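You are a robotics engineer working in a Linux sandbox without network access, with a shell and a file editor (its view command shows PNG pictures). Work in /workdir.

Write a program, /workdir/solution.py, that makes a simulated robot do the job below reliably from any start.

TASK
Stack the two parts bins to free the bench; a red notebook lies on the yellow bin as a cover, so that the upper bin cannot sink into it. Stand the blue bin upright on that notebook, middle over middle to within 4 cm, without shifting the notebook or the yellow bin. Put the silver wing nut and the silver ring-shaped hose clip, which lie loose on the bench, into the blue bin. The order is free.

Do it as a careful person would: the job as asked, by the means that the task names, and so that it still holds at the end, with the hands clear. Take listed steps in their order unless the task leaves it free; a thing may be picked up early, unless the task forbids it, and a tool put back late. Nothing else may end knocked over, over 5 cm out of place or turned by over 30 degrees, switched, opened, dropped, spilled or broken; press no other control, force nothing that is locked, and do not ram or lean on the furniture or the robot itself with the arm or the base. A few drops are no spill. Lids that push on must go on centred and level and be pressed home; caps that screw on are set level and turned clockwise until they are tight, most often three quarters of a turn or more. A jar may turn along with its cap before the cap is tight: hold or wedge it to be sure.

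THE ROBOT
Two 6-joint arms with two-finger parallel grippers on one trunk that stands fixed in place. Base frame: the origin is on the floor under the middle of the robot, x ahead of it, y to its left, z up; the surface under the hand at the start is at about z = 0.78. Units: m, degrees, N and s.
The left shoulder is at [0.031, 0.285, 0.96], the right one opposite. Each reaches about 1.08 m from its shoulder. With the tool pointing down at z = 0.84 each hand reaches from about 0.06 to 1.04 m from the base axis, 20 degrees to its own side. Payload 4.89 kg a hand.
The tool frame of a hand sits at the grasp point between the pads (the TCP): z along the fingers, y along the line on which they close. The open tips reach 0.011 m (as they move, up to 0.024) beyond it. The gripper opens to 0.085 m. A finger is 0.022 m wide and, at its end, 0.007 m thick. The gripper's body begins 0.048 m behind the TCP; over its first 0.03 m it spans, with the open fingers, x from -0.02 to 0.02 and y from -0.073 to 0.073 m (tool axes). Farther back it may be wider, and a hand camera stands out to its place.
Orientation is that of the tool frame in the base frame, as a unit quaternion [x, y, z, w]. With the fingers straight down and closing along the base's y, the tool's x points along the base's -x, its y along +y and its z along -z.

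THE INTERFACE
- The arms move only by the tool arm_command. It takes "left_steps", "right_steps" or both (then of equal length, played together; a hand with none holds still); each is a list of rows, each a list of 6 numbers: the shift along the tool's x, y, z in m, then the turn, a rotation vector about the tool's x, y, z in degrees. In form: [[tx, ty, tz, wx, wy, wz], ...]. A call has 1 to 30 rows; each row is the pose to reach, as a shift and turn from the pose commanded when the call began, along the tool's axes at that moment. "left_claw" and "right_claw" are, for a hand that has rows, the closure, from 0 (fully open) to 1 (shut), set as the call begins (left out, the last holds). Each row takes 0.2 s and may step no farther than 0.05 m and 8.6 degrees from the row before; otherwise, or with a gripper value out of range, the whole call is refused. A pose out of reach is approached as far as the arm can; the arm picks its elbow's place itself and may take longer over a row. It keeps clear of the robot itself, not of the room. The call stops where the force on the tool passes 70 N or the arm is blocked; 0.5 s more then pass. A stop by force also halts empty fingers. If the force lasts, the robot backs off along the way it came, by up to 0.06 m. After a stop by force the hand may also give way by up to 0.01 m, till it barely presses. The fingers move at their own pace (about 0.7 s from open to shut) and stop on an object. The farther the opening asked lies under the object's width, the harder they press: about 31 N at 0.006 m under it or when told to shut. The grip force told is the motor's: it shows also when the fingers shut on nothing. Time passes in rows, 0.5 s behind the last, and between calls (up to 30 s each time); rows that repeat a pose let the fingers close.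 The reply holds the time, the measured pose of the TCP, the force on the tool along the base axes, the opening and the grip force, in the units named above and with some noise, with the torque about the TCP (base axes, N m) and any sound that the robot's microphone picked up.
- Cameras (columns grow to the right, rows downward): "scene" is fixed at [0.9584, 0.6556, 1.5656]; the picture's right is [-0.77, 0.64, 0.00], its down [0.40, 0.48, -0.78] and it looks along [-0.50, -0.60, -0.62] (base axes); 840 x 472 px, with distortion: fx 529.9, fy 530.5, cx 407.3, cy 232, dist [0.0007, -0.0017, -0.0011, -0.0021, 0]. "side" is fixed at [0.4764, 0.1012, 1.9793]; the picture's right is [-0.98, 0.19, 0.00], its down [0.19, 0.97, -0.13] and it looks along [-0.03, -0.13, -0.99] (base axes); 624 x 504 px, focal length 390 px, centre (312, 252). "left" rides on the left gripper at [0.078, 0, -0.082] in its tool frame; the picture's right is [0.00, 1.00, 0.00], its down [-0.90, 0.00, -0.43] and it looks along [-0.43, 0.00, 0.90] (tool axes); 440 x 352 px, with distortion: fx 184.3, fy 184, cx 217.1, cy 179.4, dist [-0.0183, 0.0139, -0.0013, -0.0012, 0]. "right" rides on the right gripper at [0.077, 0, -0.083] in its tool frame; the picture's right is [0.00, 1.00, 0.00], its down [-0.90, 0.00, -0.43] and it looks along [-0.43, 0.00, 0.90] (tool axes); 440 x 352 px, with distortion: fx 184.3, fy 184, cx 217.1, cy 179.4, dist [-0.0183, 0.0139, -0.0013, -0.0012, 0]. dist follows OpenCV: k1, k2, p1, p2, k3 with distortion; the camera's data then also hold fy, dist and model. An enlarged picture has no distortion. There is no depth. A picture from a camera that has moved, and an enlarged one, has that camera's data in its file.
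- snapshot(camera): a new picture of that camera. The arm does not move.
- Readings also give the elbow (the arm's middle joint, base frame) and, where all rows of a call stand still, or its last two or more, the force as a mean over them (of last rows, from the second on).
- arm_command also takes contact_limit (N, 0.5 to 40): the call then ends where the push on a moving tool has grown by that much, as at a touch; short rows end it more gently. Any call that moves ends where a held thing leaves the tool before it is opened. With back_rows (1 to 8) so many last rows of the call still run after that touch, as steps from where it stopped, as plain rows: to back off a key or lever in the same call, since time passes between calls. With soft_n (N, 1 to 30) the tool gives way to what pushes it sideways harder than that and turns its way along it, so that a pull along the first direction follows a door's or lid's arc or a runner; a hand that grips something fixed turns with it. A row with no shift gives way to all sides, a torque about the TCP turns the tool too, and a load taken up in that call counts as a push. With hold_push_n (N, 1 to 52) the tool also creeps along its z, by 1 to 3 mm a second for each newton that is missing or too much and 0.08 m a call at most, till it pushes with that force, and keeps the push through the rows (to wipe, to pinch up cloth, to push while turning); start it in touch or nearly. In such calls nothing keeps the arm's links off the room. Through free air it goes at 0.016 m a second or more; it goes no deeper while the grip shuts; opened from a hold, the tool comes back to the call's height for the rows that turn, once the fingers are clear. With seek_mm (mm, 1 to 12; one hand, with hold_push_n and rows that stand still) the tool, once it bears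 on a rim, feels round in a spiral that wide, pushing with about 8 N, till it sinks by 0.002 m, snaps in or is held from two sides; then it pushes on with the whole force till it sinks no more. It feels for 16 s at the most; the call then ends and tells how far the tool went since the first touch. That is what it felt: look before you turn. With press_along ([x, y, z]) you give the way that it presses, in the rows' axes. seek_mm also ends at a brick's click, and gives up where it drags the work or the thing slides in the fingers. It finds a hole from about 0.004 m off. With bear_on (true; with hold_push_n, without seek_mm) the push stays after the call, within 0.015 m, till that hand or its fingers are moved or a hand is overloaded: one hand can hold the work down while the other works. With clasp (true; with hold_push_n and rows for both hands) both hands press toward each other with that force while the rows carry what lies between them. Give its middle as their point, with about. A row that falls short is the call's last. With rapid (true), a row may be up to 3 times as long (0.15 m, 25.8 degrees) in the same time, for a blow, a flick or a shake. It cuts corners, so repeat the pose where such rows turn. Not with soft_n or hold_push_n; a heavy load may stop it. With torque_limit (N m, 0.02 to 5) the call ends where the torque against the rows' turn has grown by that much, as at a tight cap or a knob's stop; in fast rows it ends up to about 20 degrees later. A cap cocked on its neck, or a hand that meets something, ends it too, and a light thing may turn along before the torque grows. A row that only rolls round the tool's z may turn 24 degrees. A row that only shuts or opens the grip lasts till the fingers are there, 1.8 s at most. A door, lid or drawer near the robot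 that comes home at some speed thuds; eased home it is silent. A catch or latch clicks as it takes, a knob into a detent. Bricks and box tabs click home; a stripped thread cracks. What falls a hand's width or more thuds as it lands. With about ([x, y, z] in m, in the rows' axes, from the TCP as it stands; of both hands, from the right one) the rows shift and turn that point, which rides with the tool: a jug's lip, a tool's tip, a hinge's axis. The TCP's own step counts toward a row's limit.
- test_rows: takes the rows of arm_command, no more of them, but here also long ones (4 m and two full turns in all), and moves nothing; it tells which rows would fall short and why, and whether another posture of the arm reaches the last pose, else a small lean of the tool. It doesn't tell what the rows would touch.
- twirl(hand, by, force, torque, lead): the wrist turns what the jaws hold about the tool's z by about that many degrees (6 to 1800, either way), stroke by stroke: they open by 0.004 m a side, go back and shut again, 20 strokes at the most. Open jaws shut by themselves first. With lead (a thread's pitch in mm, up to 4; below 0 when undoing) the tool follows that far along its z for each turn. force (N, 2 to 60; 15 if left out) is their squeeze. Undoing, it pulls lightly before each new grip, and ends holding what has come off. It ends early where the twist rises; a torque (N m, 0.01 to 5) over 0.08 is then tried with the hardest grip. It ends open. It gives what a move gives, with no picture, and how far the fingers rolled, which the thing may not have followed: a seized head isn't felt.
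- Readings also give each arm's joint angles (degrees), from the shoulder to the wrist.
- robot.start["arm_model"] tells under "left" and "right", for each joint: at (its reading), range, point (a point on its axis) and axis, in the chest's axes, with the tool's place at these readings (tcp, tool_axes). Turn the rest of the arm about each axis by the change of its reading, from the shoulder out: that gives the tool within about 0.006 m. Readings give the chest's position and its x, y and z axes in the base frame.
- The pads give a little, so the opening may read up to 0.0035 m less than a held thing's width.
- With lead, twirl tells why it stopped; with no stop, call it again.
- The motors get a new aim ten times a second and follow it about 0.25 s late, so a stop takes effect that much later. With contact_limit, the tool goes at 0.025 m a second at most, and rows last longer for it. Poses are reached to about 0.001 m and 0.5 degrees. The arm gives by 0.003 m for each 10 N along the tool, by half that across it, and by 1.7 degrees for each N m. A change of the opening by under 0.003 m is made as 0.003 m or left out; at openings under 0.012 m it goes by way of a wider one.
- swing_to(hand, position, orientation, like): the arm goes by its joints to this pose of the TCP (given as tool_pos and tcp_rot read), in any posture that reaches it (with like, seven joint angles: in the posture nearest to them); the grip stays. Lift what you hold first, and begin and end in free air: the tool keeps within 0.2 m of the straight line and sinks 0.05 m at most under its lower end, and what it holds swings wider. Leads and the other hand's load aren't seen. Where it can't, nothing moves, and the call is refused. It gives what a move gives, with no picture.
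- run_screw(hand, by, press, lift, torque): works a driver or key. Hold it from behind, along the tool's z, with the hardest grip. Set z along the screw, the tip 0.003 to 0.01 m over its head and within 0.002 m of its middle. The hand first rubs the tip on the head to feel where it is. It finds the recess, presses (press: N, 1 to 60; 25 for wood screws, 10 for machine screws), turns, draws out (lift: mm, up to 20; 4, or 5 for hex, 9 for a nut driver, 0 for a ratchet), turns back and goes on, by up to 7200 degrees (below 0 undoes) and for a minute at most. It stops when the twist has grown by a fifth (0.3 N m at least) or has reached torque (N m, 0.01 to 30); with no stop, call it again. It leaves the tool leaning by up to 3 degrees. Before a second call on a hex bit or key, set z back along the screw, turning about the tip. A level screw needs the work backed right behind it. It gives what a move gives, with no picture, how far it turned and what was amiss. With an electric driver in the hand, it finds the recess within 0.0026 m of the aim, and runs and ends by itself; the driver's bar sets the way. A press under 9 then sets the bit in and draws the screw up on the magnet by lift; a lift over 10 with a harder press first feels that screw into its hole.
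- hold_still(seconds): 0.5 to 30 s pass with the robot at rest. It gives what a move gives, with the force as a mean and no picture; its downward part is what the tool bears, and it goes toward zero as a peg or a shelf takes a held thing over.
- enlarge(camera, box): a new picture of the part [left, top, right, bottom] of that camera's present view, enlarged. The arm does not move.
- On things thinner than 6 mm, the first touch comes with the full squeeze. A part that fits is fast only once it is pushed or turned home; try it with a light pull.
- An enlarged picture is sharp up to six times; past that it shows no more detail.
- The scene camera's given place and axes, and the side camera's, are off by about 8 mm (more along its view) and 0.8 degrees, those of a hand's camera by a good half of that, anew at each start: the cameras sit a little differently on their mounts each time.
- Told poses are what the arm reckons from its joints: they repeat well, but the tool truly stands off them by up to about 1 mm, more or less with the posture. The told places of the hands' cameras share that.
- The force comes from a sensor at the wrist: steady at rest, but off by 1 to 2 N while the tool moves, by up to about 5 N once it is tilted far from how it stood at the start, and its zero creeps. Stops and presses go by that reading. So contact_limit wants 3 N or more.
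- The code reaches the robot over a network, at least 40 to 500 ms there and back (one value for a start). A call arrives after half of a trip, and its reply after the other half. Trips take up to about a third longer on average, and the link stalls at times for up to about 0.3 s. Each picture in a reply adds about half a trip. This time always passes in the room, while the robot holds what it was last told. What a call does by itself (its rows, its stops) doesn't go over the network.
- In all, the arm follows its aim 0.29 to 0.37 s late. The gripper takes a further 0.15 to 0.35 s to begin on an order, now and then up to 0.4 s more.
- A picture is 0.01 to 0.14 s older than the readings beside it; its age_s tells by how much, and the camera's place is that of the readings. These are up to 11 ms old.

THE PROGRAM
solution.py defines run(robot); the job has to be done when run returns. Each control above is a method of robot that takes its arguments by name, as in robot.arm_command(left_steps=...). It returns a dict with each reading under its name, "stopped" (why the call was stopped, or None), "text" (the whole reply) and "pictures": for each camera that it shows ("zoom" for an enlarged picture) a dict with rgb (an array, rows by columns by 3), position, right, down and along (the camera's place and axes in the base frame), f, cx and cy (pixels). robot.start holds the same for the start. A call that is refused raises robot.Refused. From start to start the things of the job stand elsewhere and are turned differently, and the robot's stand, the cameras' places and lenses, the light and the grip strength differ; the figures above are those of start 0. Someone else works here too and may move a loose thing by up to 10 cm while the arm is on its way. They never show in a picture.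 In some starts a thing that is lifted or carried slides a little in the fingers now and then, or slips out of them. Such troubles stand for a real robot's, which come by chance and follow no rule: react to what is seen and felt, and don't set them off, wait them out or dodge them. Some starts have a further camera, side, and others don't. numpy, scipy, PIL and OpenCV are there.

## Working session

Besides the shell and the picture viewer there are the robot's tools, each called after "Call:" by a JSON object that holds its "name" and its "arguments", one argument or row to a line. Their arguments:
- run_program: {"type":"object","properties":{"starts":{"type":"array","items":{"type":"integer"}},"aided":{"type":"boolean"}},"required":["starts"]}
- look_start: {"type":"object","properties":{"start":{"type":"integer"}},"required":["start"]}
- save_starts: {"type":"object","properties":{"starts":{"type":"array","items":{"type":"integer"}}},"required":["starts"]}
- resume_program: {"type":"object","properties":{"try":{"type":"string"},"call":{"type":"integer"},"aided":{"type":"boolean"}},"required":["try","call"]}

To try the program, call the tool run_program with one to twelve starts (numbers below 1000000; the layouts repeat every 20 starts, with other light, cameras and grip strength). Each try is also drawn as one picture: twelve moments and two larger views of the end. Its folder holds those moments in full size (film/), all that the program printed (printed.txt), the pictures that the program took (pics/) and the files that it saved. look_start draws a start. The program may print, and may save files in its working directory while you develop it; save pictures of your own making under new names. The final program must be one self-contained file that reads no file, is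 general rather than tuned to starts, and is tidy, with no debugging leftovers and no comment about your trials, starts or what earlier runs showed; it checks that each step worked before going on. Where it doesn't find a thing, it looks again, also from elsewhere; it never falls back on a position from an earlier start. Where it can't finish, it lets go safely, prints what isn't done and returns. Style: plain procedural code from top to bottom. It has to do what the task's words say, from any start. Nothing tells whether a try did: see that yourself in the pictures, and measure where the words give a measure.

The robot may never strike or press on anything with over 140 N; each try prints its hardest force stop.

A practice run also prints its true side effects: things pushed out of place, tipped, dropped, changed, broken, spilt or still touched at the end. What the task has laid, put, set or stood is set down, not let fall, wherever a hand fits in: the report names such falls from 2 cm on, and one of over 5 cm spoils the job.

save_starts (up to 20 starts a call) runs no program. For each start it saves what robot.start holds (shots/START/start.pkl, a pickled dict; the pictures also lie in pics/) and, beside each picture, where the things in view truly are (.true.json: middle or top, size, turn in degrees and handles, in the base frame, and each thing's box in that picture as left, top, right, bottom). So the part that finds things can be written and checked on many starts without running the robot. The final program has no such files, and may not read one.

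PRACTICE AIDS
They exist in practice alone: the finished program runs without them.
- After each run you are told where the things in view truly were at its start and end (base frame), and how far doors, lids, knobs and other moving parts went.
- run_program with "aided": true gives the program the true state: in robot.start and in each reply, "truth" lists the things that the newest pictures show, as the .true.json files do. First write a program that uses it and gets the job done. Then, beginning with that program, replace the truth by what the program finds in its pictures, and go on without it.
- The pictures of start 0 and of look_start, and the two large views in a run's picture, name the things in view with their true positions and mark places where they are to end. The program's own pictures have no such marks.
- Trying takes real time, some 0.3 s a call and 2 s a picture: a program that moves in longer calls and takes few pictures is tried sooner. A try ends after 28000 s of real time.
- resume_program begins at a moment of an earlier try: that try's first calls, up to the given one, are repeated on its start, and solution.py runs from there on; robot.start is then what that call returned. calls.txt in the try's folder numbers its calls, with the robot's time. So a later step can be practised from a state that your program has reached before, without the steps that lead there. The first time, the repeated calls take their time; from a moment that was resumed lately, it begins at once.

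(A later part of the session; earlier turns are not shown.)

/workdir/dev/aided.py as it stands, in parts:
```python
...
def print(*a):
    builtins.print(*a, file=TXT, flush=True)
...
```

Call:
{"name": "run_program", "arguments": {
  "starts": [240108,72049,455926,83978,695510,402881,533852,653634,180473,184235]
}}

```text
start 240108: the program ran to its end; ended at 293 s after 117 calls; force stops 0; side effects: none; picture: runs/029_start240108/film.png
truly, at the start (base frame, m): bin of washers middle [0.544, -0.51, 0.842], turned -122.0 degrees; notebook middle [0.58, 0.0, 0.911], turned -90.0 degrees; wing nut middle [0.651, 0.393, 0.79], turned -72.0 degrees; hose clip middle [0.503, 0.384, 0.786], turned -21.0 degrees; clamp lever middle [0.824, -0.445, 0.954], turned to 0.0 degrees (shut 0.0, open 75.0); front hold-down finger middle [0.896, -0.47, 1.019], turned to 0.0 degrees (shut 0.0, open 80.0); black star knob middle [0.869, -0.427, 0.96], turned to 0.0 degrees (shut 0.0, open 270.0); brass thumb screw middle [0.836, -0.453, 0.921], turned to 0.0 degrees (shut 0.0, open 360.0); bottle cap middle [0.957, -0.429, 1.201], turned -129.0 degrees; plastic bottle middle [0.957, -0.429, 1.111], turned -129.0 degrees; front probe tip middle [0.925, -0.404, 1.004], slid to 0.0032 (shut 0.0, open 0.004); washer middle [0.49, -0.411, 0.785], turned -136.0 degrees; washer middle [0.502, -0.432, 0.785], turned -173.0 degrees; washer middle [0.511, -0.455, 0.785], turned -69.0 degrees; washer middle [0.478, -0.431, 0.785], turned 68.0 degrees; washer middle [0.486, -0.454, 0.785], turned 34.0 degrees
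truly, at the end (base frame, m): bin of washers middle [0.577, -0.001, 0.98], turned -89.0 degrees; notebook middle [0.58, 0.0, 0.911], turned -90.0 degrees; wing nut middle [0.618, -0.001, 0.931], turned 1.0 degrees; hose clip middle [0.552, -0.001, 0.929], turned -90.0 degrees; clamp lever middle [0.824, -0.445, 0.954], turned to 0.0 degrees (shut 0.0, open 75.0)
truly, parts that move: clamp lever turns from 0 (shut) to 75 (open) degrees: 0 at the start, 0 to 0 on the way, 0 at the end; front hold-down finger turns from 0 (shut) to 80 (open) degrees: 0 at the start, 0 to 0 on the way, 0 at the end; black star knob turns from 0 (shut) to 270 (open) degrees: 0 at the start, 0 to 0 on the way, 0 at the end; brass thumb screw turns from 0 (shut) to 360 (open) degrees: 0 at the start, 0 to 0 on the way, 0 at the end; front probe tip slides from 0 (shut) to 4 (open) mm: 3.2 at the start, 3.2 to 3.2 on the way, 3.2 at the end
Done: the blue bin stands on the notebook, with the wing nut and the hose clip in it.

start 72049: the program ran to its end; ended at 211 s after 82 calls; force stops 0; side effects: none; picture: runs/029_start72049/film.png
truly, at the start (base frame, m): bin of washers middle [0.561, -0.42, 0.842], turned 154.0 degrees; notebook middle [0.63, 0.0, 0.911], turned -90.0 degrees; wing nut middle [0.471, 0.273, 0.79], turned -82.0 degrees; hose clip middle [0.582, 0.342, 0.786], turned 50.0 degrees; washer middle [0.56, -0.311, 0.785], turned -100.0 degrees; washer middle [0.538, -0.339, 0.785], turned -80.0 degrees; washer middle [0.583, -0.322, 0.785], turned 25.0 degrees; washer middle [0.563, -0.335, 0.785], turned 124.0 degrees; washer middle [0.585, -0.346, 0.785], turned -57.0 degrees; washer middle [0.605, -0.332, 0.785], turned -143.0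 degrees; washer middle [0.61, -0.356, 0.785], turned -49.0 degrees; washer middle [0.59, -0.37, 0.785], turned 91.0 degrees; washer middle [0.632, -0.345, 0.785], turned -16.0 degrees; washer middle [0.612, -0.381, 0.785], turned -153.0 degrees; washer middle [0.634, -0.37, 0.785], turned 104.0 degrees; bolt middle [0.529, -0.021, 0.793], turned 90.0 degrees
truly, at the end (base frame, m): bin of washers middle [0.629, 0.001, 0.98], turned 90.0 degrees; notebook middle [0.63, 0.0, 0.911], turned -90.0 degrees; wing nut middle [0.589, -0.001, 0.931], turned 179.0 degrees; hose clip middle [0.648, 0.001, 0.928], turned -100.0 degrees
truly, parts that move: clamp lever turns from 0 (shut) to 75 (open) degrees: 0 at the start, 0 to 0 on the way, 0 at the end
Done: the blue bin stands on the notebook, with the wing nut and the hose clip in it.

start 455926: the program ran to its end; ended at 208 s after 81 calls; force stops 0; side effects: none; picture: runs/029_start455926/film.png
truly, at the start (base frame, m): bin of washers middle [0.649, -0.537, 0.842], turned -98.0 degrees; notebook middle [0.68, -0.05, 0.911], turned -90.0 degrees; wing nut middle [0.539, 0.094, 0.79], turned -100.0 degrees; hose clip middle [0.682, 0.342, 0.786], turned -139.0 degrees
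truly, at the end (base frame, m): bin of washers middle [0.681, -0.049, 0.98], turned -90.0 degrees; notebook middle [0.68, -0.05, 0.911], turned -90.0 degrees; wing nut middle [0.721, -0.049, 0.931], turned 0.0 degrees; hose clip middle [0.658, -0.049, 0.929], turned -99.0 degrees
truly, parts that move: clamp lever turns from 0 (shut) to 75 (open) degrees: 0 at the start, 0 to 0 on the way, 0 at the end; front hold-down finger turns from 0 (shut) to 80 (open) degrees: 0 at the start, 0 to 0 on the way, 0 at the end; black star knob turns from 0 (shut) to 270 (open) degrees: 0 at the start, 0 to 0 on the way, 0 at the end; brass thumb screw turns from 0 (shut) to 360 (open) degrees: 0 at the start, 0 to 0 on the way, 0 at the end
Done: the blue bin stands on the notebook, with the wing nut and the hose clip in it.

start 83978: the program ran to its end; ended at 199 s after 84 calls; force stops 0; side effects: none; picture: runs/029_start83978/film.png
truly, at the start (base frame, m): bin of washers middle [0.519, -0.255, 0.842], turned 67.0 degrees; notebook middle [0.58, 0.0, 0.911], turned -90.0 degrees; wing nut middle [0.576, 0.209, 0.79], turned 83.0 degrees; hose clip middle [0.488, 0.302, 0.786], turned 106.0 degrees; washer middle [0.6, -0.229, 0.785], turned -168.0 degrees; washer middle [0.57, -0.282, 0.785], turned 3.0 degrees; washer middle [0.604, -0.253, 0.785], turned 36.0 degrees; washer middle [0.594, -0.276, 0.785], turned -144.0 degrees; washer middle [0.56, -0.304, 0.785], turned 120.0 degrees; washer middle [0.585, -0.302, 0.785], turned -137.0 degrees; washer middle [0.628, -0.25, 0.785], turned 172.0 degrees; washer middle [0.618, -0.273, 0.785], turned -62.0 degrees; washer middle [0.609, -0.296, 0.785], turned 129.0 degrees; washer middle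 [0.572, -0.326, 0.785], turned 16.0 degrees; washer middle [0.597, -0.323, 0.785], turned -103.0 degrees; washer middle [0.587, -0.345, 0.785], turned 53.0 degrees
truly, at the end (base frame, m): bin of washers middle [0.578, -0.002, 0.98], turned 90.0 degrees; notebook middle [0.58, 0.0, 0.911], turned -90.0 degrees; wing nut middle [0.54, -0.001, 0.931], turned -179.0 degrees; hose clip middle [0.596, -0.001, 0.928], turned -99.0 degrees; clamp lever middle [0.824, -0.445, 0.954], turned to 0.0 degrees (shut 0.0, open 75.0); bottle cap middle [0.85, 0.376, 1.0], turned -60.0 degrees
truly, parts that move: front probe tip slides from 0 (shut) to 4 (open) mm: 3.2 at the start, 3.2 to 3.2 on the way, 3.2 at the end; clamp lever turns from 0 (shut) to 75 (open) degrees: 0 at the start, 0 to 0 on the way, 0 at the end; black star knob turns from 0 (shut) to 270 (open) degrees: 0 at the start, 0 to 0 on the way, 0 at the end
Done: the blue bin stands on the notebook, with the wing nut and the hose clip in it.

start 695510: the program ran to its end; ended at 362 s after 138 calls; force stops 0; side effects: none; picture: runs/029_start695510/film.png
truly, at the start (base frame, m): bin of washers middle [0.598, -0.501, 0.842], turned 70.0 degrees; notebook middle [0.63, 0.0, 0.911], turned -90.0 degrees; wing nut middle [0.567, 0.246, 0.79], turned 66.0 degrees; hose clip middle [0.655, 0.234, 0.786], turned 144.0 degrees; bolt middle [0.551, 0.039, 0.793], turned -90.0 degrees
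truly, at the end (base frame, m): bin of washers middle [0.628, -0.003, 0.98], turned 90.0 degrees; notebook middle [0.63, 0.0, 0.911], turned -90.0 degrees; wing nut middle [0.596, -0.001, 0.931], turned 8.0 degrees; hose clip middle [0.646, -0.004, 0.928], turned -65.0 degrees
truly, parts that move: clamp lever turns from 0 (shut) to 75 (open) degrees: 0 at the start, 0 to 0 on the way, 0 at the end; front hold-down finger turns from 0 (shut) to 80 (open) degrees: 0 at the start, 0 to 0 on the way, 0 at the end; brass thumb screw turns from 0 (shut) to 360 (open) degrees: 0 at the start, 0 to 0 on the way, 0 at the end; black star knob turns from 0 (shut) to 270 (open) degrees: 0 at the start, 0 to 0 on the way, 0 at the end
Done: the blue bin stands on the notebook, with the wing nut and the hose clip in it.

start 402881: the program ran to its end; ended at 203 s after 81 calls; force stops 0; side effects: none; picture: runs/029_start402881/film.png
truly, at the start (base frame, m): bin of washers middle [0.646, -0.259, 0.842], turned -11.0 degrees; notebook middle [0.63, 0.05, 0.911], turned -90.0 degrees; wing nut middle [0.588, 0.175, 0.79], turned 85.0 degrees; hose clip middle [0.61, 0.308, 0.786], turned 121.0 degrees; washer middle [0.607, -0.31, 0.785], turned 42.0 degrees; washer middle [0.589, -0.327, 0.785], turned -61.0 degrees; washer middle [0.573, -0.345, 0.785], turned -24.0 degrees; washer middle [0.631, -0.315, 0.785], turned -74.0 degrees; washer middle [0.615, -0.333, 0.785], turned 146.0 degrees; washer middle [0.597, -0.35, 0.785], turned 179.0 degrees; washer middle [0.642, -0.337, 0.785], turned 139.0 degrees; washer middle [0.626, -0.355, 0.785], turned 52.0 degrees; washer middle [0.666, -0.341, 0.785], turned -41.0 degrees; washer middle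 [0.65, -0.36, 0.785], turned -140.0 degrees; washer middle [0.689, -0.332, 0.785], turned 115.0 degrees; washer middle [0.675, -0.365, 0.785], turned 95.0 degrees
truly, at the end (base frame, m): bin of washers middle [0.634, 0.051, 0.98], turned -90.0 degrees; notebook middle [0.63, 0.05, 0.911], turned -90.0 degrees; wing nut middle [0.668, 0.051, 0.931], turned -179.0 degrees; hose clip middle [0.621, 0.05, 0.928], turned 72.0 degrees; washer middle [0.535, 0.106, 0.923], turned -103.0 degrees
truly, parts that move: clamp lever turns from 0 (shut) to 75 (open) degrees: 0 at the start, 0 to 0 on the way, 0 at the end; black star knob turns from 0 (shut) to 270 (open) degrees: 0 at the start, 0 to 0 on the way, 0 at the end; front hold-down finger turns from 0 (shut) to 80 (open) degrees: 0 at the start, 0 to 0 on the way, 0 at the end; brass thumb screw turns from 0 (shut) to 360 (open) degrees: 0 at the start, 0 to 0 on the way, 0 at the end; front probe tip slides from 0 (shut) to 4 (open) mm: 3.2 at the start, 3.2 to 3.2 on the way, 3.2 at the end
Done: the blue bin stands on the notebook, with the wing nut and the hose clip in it.

start 533852: the program ran to its end; ended at 287 s after 115 calls; force stops 0; side effects: none; picture: runs/029_start533852/film.png
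truly, at the start (base frame, m): bin of washers middle [0.646, -0.213, 0.842], turned -76.0 degrees; notebook middle [0.58, 0.0, 0.911], turned -90.0 degrees; wing nut middle [0.518, 0.154, 0.79], turned -158.0 degrees; hose clip middle [0.627, 0.197, 0.786], turned -133.0 degrees; washer middle [0.55, -0.236, 0.785], turned -13.0 degrees; washer middle [0.556, -0.259, 0.785], turned 155.0 degrees; washer middle [0.543, -0.207, 0.785], turned 114.0 degrees; washer middle [0.563, -0.284, 0.785], turned 30.0 degrees; washer middle [0.566, -0.216, 0.785], turned 81.0 degrees; washer middle [0.574, -0.242, 0.785], turned 73.0 degrees; washer middle [0.537, -0.183, 0.785], turned -89.0 degrees; washer middle [0.58, -0.266, 0.785], turned -106.0 degrees; washer middle [0.561, -0.19, 0.785], turned -126.0 degrees; washer middle [0.589, -0.223, 0.785], turned -139.0 degrees; washer middle [0.583, -0.199, 0.785], turned -23.0 degrees; washer middle [0.598, -0.283, 0.785], turned 50.0 degrees
truly, at the end (base frame, m): bin of washers middle [0.588, 0.001, 0.98], turned -90.0 degrees; notebook middle [0.58, 0.0, 0.911], turned -90.0 degrees; wing nut middle [0.632, 0.001, 0.931], turned 22.0 degrees; hose clip middle [0.566, 0.0, 0.929], turned -93.0 degrees; bottle cap middle [0.85, 0.485, 1.0], turned -60.0 degrees; clamp lever middle [0.824, -0.445, 0.954], turned to 0.0 degrees (shut 0.0, open 75.0)
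truly, parts that move: clamp lever turns from 0 (shut) to 75 (open) degrees: 0 at the start, 0 to 0 on the way, 0 at the end; front probe tip slides from 0 (shut) to 4 (open) mm: 3.2 at the start, 3.2 to 3.2 on the way, 3.2 at the end; front hold-down finger turns from 0 (shut) to 80 (open) degrees: 0 at the start, 0 to 0 on the way, 0 at the end; black star knob turns from 0 (shut) to 270 (open) degrees: 0 at the start, 0 to 0 on the way, 0 at the end; brass thumb screw turns from 0 (shut) to 360 (open) degrees: 0 at the start, 0 to 0 on the way, 0 at the end
Done: the blue bin stands on the notebook, with the wing nut and the hose clip in it.

start 653634: the program ran to its end; ended at 424 s after 157 calls; force stops 0; side effects: none; picture: runs/029_start653634/film.png
truly, at the start (base frame, m): bin of washers middle [0.665, -0.286, 0.842], turned 83.0 degrees; notebook middle [0.63, -0.05, 0.911], turned -90.0 degrees; wing nut middle [0.667, 0.127, 0.79], turned 21.0 degrees; hose clip middle [0.5, 0.25, 0.786], turned -155.0 degrees; bolt middle [0.529, -0.011, 0.793], turned 90.0 degrees; bolt middle [0.551, -0.011, 0.793], turned -90.0 degrees; bin of fixture bolts middle [0.63, -0.05, 0.842], turned -90.0 degrees; bolt middle [0.551, -0.071, 0.793], turned -90.0 degrees; bolt middle [0.529, -0.071, 0.793], turned 90.0 degrees; bolt middle [0.573, -0.071, 0.793], turned 90.0 degrees; bolt middle [0.659, -0.011, 0.793], turned -90.0 degrees
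truly, at the end (base frame, m): bin of washers middle [0.632, -0.05, 0.98], turned 90.0 degrees; notebook middle [0.63, -0.05, 0.911], turned -90.0 degrees; wing nut middle [0.593, -0.051, 0.931], turned -180.0 degrees; hose clip middle [0.66, -0.051, 0.93], turned 101.0 degrees
truly, parts that move: clamp lever turns from 0 (shut) to 75 (open) degrees: 0 at the start, 0 to 0 on the way, 0 at the end; black star knob turns from 0 (shut) to 270 (open) degrees: 0 at the start, 0 to 0 on the way, 0 at the end; front probe tip slides from 0 (shut) to 4 (open) mm: 3.2 at the start, 3.2 to 3.2 on the way, 3.2 at the end; front hold-down finger turns from 0 (shut) to 80 (open) degrees: 0 at the start, 0 to 0 on the way, 0 at the end
Done: the blue bin stands on the notebook, with the wing nut and the hose clip in it.

start 180473: the program ran to its end; ended at 365 s after 143 calls; force stops 0; side effects: none; picture: runs/029_start180473/film.png
truly, at the start (base frame, m): bin of washers middle [0.565, -0.42, 0.842], turned 115.0 degrees; notebook middle [0.63, 0.0, 0.911], turned -90.0 degrees; wing nut middle [0.707, 0.222, 0.79], turned -98.0 degrees; hose clip middle [0.505, 0.404, 0.786], turned 91.0 degrees; bolt middle [0.551, 0.039, 0.793], turned -90.0 degrees; bottle cap middle [0.9, 0.331, 1.0], turned -60.0 degrees; bolt middle [0.573, 0.039, 0.793], turned -90.0 degrees
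truly, at the end (base frame, m): bin of washers middle [0.633, 0.002, 0.98], turned 90.0 degrees; notebook middle [0.63, 0.0, 0.911], turned -90.0 degrees; wing nut middle [0.592, 0.0, 0.931], turned 0.0 degrees; hose clip middle [0.66, 0.002, 0.93], turned 96.0 degrees
truly, parts that move: clamp lever turns from 0 (shut) to 75 (open) degrees: 0 at the start, 0 to 0 on the way, 0 at the end; brass thumb screw turns from 0 (shut) to 360 (open) degrees: 0 at the start, 0 to 0 on the way, 0 at the end
Done: the blue bin stands on the notebook, with the wing nut and the hose clip in it.

start 184235: the program ran to its end; ended at 241 s after 95 calls; force stops 0; side effects: none; picture: runs/029_start184235/film.png
truly, at the start (base frame, m): bin of washers middle [0.601, -0.349, 0.842], turned -48.0 degrees; notebook middle [0.58, 0.0, 0.911], turned -90.0 degrees; wing nut middle [0.574, 0.166, 0.79], turned 34.0 degrees; hose clip middle [0.467, 0.456, 0.786], turned 149.0 degrees; washer middle [0.515, -0.368, 0.785], turned -98.0 degrees; washer middle [0.539, -0.366, 0.785], turned 5.0 degrees; washer middle [0.491, -0.374, 0.785], turned -61.0 degrees; washer middle [0.531, -0.39, 0.785], turned 109.0 degrees; washer middle [0.555, -0.384, 0.785], turned -111.0 degrees; washer middle [0.507, -0.392, 0.785], turned 142.0 degrees
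truly, at the end (base frame, m): bin of washers middle [0.585, 0.003, 0.98], turned -90.0 degrees; notebook middle [0.58, 0.0, 0.911], turned -90.0 degrees; wing nut middle [0.614, 0.014, 0.927], turned -114.0 degrees; hose clip middle [0.572, 0.002, 0.928], turned 71.0 degrees; clamp lever middle [0.824, -0.445, 0.954], turned to 0.0 degrees (shut 0.0, open 75.0)
truly, parts that move: clamp lever turns from 0 (shut) to 75 (open) degrees: 0 at the start, 0 to 0 on the way, 0 at the end; front hold-down finger turns from 0 (shut) to 80 (open) degrees: 0 at the start, 0 to 0 on the way, 0 at the end; front probe tip slides from 0 (shut) to 4 (open) mm: 3.2 at the start, 3.2 to 3.2 on the way, 3.2 at the end; black star knob turns from 0 (shut) to 270 (open) degrees: 0 at the start, 0 to 0 on the way, 0 at the end; brass thumb screw turns from 0 (shut) to 360 (open) degrees: 0 at the start, 0 to 0 on the way, 0 at the end
Done: the blue bin stands on the notebook, with the wing nut and the hose clip in it.
```

```bash
cd /workdir && cat > dev/events.py <<'E'
import sys, json, glob, os
import numpy as np
from PIL import Image, ImageDraw
def load(run):
    calls=[l.split() for l in open(f"runs/{run}/calls.txt")]
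    pics=sorted(p for p in glob.glob(f"runs/{run}/pics/*.png") if not os.path.basename(p).startswith("000"))
    out=[];k=0;prev=0
    for c in calls:
        t=float(c[1]); kind=c[3]
        if kind in("snapshot","enlarge"):
            p=pics[k];k+=1
            out.append((int(c[0]),t,kind,p,json.load(open(p[:-4]+".json"))["position"]))
        else: out.append((int(c[0]),t,"arm",t-prev,None))
        prev=t
    return out
if __name__=="__main__":
    for run in sys.argv[1:]:
        s="";last=None
        for n,t,kind,p,pos in load(run):
            if kind=="arm": s+=" %.1f"%p
            elif kind=="snapshot": s+="\n  #%d %s z%.2f (%.2f %.2f):"%(n,os.path.basename(p)[:-4],pos[2],pos[0],pos[1])
            elif pos[2]<1.1: s+=" [%s z%.2f]"%(os.path.basename(p)[:3],pos[2])
            else: s+=" z"
        print(run,s)
E
python3 dev/events.py 029_start240108 029_start695510 029_start533852 029_start653634 029_start180473 029_start184235 | grep -v -E "^  #(3|6|9|11) "
```

```text
029_start240108  2.6 2.1
  #14 019_right z1.04 (0.43 -0.53): 2.1 1.5 4.0 2.4 1.3 1.5 4.0 5.0 5.8 1.9 2.0 3.3 3.8
  #28 038_left z1.28 (0.54 0.00): 3.6
  #30 041_left z1.22 (0.51 0.32): z z z z z 4.5 7.5 [053 z1.02] 4.4 [055 z0.94] 2.2 1.9 2.0 1.3 3.6 3.1 2.6
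  #48 065_left z1.17 (0.54 -0.00): 2.1 3.7 1.3 1.8 2.6 2.0
  #55 074_left z1.22 (0.57 0.00): z 5.1 7.5 [079 z1.02] 4.4 [082 z0.94] 2.1 2.0 2.3 2.2 1.6 2.1 3.4
  #69 092_left z1.22 (0.50 0.32): z z z z z 3.0 7.5 [102 z1.02] 4.4 [104 z0.94] 2.2 1.9 2.6 1.3 2.0 1.3 2.5 1.6
  #88 114_left z1.22 (0.50 0.32): z z z z z 2.8 7.5 [124 z1.02] 4.4 [126 z0.94] 2.2 1.9 2.6 1.3 3.2 3.1 2.5
  #106 135_left z1.17 (0.48 -0.00): 1.9 3.8 1.4 1.7 2.5 2.0
  #113 143_left z1.22 (0.51 -0.00): z 1.6
  #116 146_left z1.28 (0.54 0.00): 4.6
029_start695510  2.9 2.1
  #14 019_right z1.04 (0.51 -0.55): 2.0 1.5 4.0 2.1 1.3 1.5 2.1 1.7 3.9
  #24 032_right z1.36 (0.54 -0.25): 4.4
  #26 034_right z1.25 (0.54 -0.48): 2.4 6.6
  #29 039_right z1.04 (0.51 -0.55): 2.0 1.5 4.0 2.7 1.3 1.5 4.0 5.5 6.0 1.9 1.9 3.5 4.0
  #43 058_left z1.28 (0.59 0.00): 3.6
  #45 061_left z1.22 (0.56 0.32): z z z z z 4.4 7.4 [072 z1.02] 4.4 [074 z0.94] 2.2 1.9 1.9 1.4 5.1 5.2 3.1 1.5 1.4 1.1 3.9 3.9
  #68 091_left z1.22 (0.56 0.32): z z z z z 4.5 8.2 [101 z0.94] 4.4 [103 z0.87] 2.2 1.9 1.9 1.3 1.5 4.0 3.9 3.1 2.5
  #88 115_left z1.17 (0.66 -0.00): 1.9 3.3 1.3 1.6 2.5 3.9 3.9
  #96 124_left z1.22 (0.54 -0.00): z 4.2 7.5 [129 z1.02] 4.3 [131 z0.94] 1.7 2.0 2.9
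  #106 135_left z1.22 (0.56 0.32): z z z z z 2.8 7.7 [145 z0.98] 4.4 [147 z0.90] 2.1 1.9 2.5 1.3 1.3 4.0 3.9 3.1 2.5
  #126 159_left z1.17 (0.73 -0.00): 2.0 3.6 1.3 1.7 2.6 4.1 4.1
  #134 168_left z1.22 (0.60 -0.00): z 1.5
  #137 171_left z1.28 (0.59 0.00): 4.5
029_start533852  2.6 1.8
  #14 018_right z1.04 (0.57 -0.31): 2.0 1.5 3.8 2.3 1.4 1.4 3.9 2.7 5.8 1.6 1.9 3.2 3.7
  #28 037_left z1.28 (0.54 0.00): 3.4
  #30 040_left z1.22 (0.52 0.32): z z z z z 3.8 7.6 [052 z1.04] 4.3 [054 z0.96] 1.6 1.9 2.6
  #44 059_left z1.22 (0.52 0.32): z z z z z 6.5 8.0 [071 z0.95] 4.2 [073 z0.88] 2.0 1.9 2.1 1.0 1.7 1.7 3.8 5.3
  #63 084_left z1.22 (0.52 0.32): z z z z z 6.4 7.4 [095 z1.02] 4.3 [097 z0.94] 2.0 1.9 1.8 1.3 1.3 5.2 3.1 2.5
  #82 108_left z1.17 (0.55 0.00): 1.8 3.6 1.3 1.6 2.5 1.9
  #89 116_left z1.22 (0.58 0.00): z 3.6 7.5 [120 z1.02] 4.2 [123 z0.94] 2.0 1.8 2.6 1.2 1.1 2.2 3.1 2.5
  #104 133_left z1.17 (0.49 -0.00): 1.8 3.7 1.2 1.7 2.5 1.2
  #111 141_left z1.22 (0.52 0.00): z 1.4
  #114 144_left z1.28 (0.54 0.00): 4.4
029_start653634  3.1 1.6
  #14 018_right z1.04 (0.59 -0.35): 1.6 1.4 3.7 2.1 1.3 1.3 3.8 2.6 5.0 1.8 1.7 3.0 4.0
  #28 036_left z1.28 (0.57 -0.05): 3.6
  #30 039_left z1.22 (0.56 0.27): z z z z z 2.6 7.2 [051 z1.02] 4.2 [053 z0.94] 2.0 1.8 1.7 1.2 1.2 4.2 3.2 1.2 2.4 5.8
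  #51 068_left z1.22 (0.56 0.27): z z z z z 3.9 7.3 [079 z1.02] 4.1 [082 z0.94] 1.9 1.8 1.6 1.2 4.5 3.2 1.2 2.4 5.7
  #71 094_left z1.22 (0.56 0.27): z z z z z 4.3 7.2 [105 z1.02] 4.2 [107 z0.94] 1.5 1.8 2.8
  #85 111_left z1.22 (0.56 0.27): z z z z z 3.9 7.3 [121 z1.02] 4.1 [124 z0.94] 1.9 1.8 1.6 1.2 4.8 4.8 3.0 2.3
  #104 134_left z1.17 (0.67 -0.05): 1.7 3.6 1.2 1.6 2.4 4.0 4.0
  #112 143_left z1.22 (0.54 -0.05): z 4.1 7.4 [148 z1.02] 4.0 [150 z0.94] 1.9 1.8 2.7 1.2 0.4 1.2 2.4 3.2
  #127 160_left z1.22 (0.56 0.27): z z z z z 3.7 7.4 [169 z1.02] 4.1 [171 z0.94] 1.8 1.9 2.5 1.1 5.0 3.0 2.4
  #145 180_left z1.17 (0.73 -0.05): 1.6 3.7 1.2 1.5 2.4 4.0 4.0
  #153 189_left z1.22 (0.61 -0.05): z 1.4
  #156 192_left z1.28 (0.57 -0.05): 4.8
029_start180473  2.6 2.0
  #14 018_right z1.04 (0.48 -0.38): 1.6 1.5 3.8 1.8 1.2 1.3 3.9 4.2 5.4 1.8 1.8 4.0 3.6
  #28 036_left z1.28 (0.60 0.00): 3.5
  #30 039_left z1.22 (0.57 0.32): z z z z z 4.6 7.3 [051 z1.02] 4.2 [053 z0.94] 1.9 1.8 1.8 1.2 5.2 5.2 3.0 2.4
  #49 065_left z1.17 (0.67 0.00): 1.7 3.7 1.2 1.6 2.4 3.8 3.8
  #57 075_left z1.22 (0.55 0.00): z 4.7 7.4 [080 z1.02] 4.1 [083 z0.94] 1.8 1.8 2.5 1.3 1.2 2.4 1.9
  #71 092_left z1.22 (0.57 0.32): z z z z z 2.5 7.4 [103 z1.02] 4.1 [105 z0.94] 1.8 1.8 2.5 1.2 0.8 1.2 2.4 2.1
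  #90 115_left z1.22 (0.57 0.32): z z z z z 2.6 7.4 [125 z1.02] 4.1 [128 z0.94] 1.8 1.9 2.5 1.1 3.6 3.6 1.7 1.2 1.8 3.8 3.8
  #112 141_left z1.22 (0.57 0.32): z z z z z 2.4 7.4 [151 z1.02] 4.1 [153 z0.94] 1.9 1.8 1.8 1.1 4.3 4.2 3.0 2.3
  #131 163_left z1.17 (0.73 0.00): 1.8 3.6 1.2 1.8 2.4 4.0 4.0
  #139 172_left z1.22 (0.61 0.00): z 1.3
  #142 175_left z1.28 (0.59 0.00): 4.5
029_start184235  2.6 1.7
  #14 018_right z1.04 (0.48 -0.36): 2.4 1.5 4.0 2.4 1.3 1.5 3.9 3.9 5.3 1.9 1.8 4.2 3.7
  #28 037_left z1.28 (0.54 0.00): 3.8
  #30 040_left z1.22 (0.52 0.32): z z z z z 3.5 7.5 [052 z1.03] 4.3 [054 z0.95] 1.7 2.0 2.6
  #44 059_left z1.22 (0.52 0.32): z z z z z 6.2 8.1 [071 z0.95] 4.4 [073 z0.88] 2.2 1.9 2.6 1.3 1.8 4.7 3.1 2.5
  #63 084_left z1.17 (0.55 0.00): 2.1 3.8 1.3 1.7 2.6 2.0
  #70 092_left z1.22 (0.58 0.00): z 5.0 7.5 [097 z1.02] 4.3 [100 z0.94] 2.1 1.9 2.6 1.3 3.5 3.2 2.8
  #84 109_left z1.17 (0.49 0.00): 1.9 3.7 1.3 1.8 2.6 1.3
  #91 117_left z1.22 (0.52 0.00): z 1.5
  #94 120_left z1.28 (0.55 0.00): 4.9
```

```bash
cd /workdir && cat > dev/mm.py <<'E'
import sys, glob
from PIL import Image, ImageDraw
def montage(rows, out, W=264, H=211):
    n=max(len(r[1].split()) for r in rows)
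    im=Image.new("RGB",(W*n,H*len(rows)))
    for j,(run,names) in enumerate(rows):
        for i,name in enumerate(names.split()):
            f=glob.glob(f"runs/{run}/pics/{name}_*.png")[0]
            p=Image.open(f).convert("RGB").resize((W,H),Image.LANCZOS)
            ImageDraw.Draw(p).text((4,4),run[9:]+" "+name,fill=(255,0,0))
            im.paste(p,(i*W,j*H))
    im.save(out)
E
python3 - <<'E'
import sys; sys.path.insert(0,'/workdir/dev')
import os; os.chdir('/workdir')
from mm import montage
montage([("029_start240108","041 082 092 104 114 143"),
("029_start695510","019 039 091 131 135 168"),
("029_start533852","052 054 059 084 116 141"),
("029_start653634","068 094 107 111 160 189"),
("029_start180473","039 092 115 141 153 172"),
("029_start184235","052 054 059 084 092 117")],"/tmp/m5.png")
E
```

```text
(no output)
```

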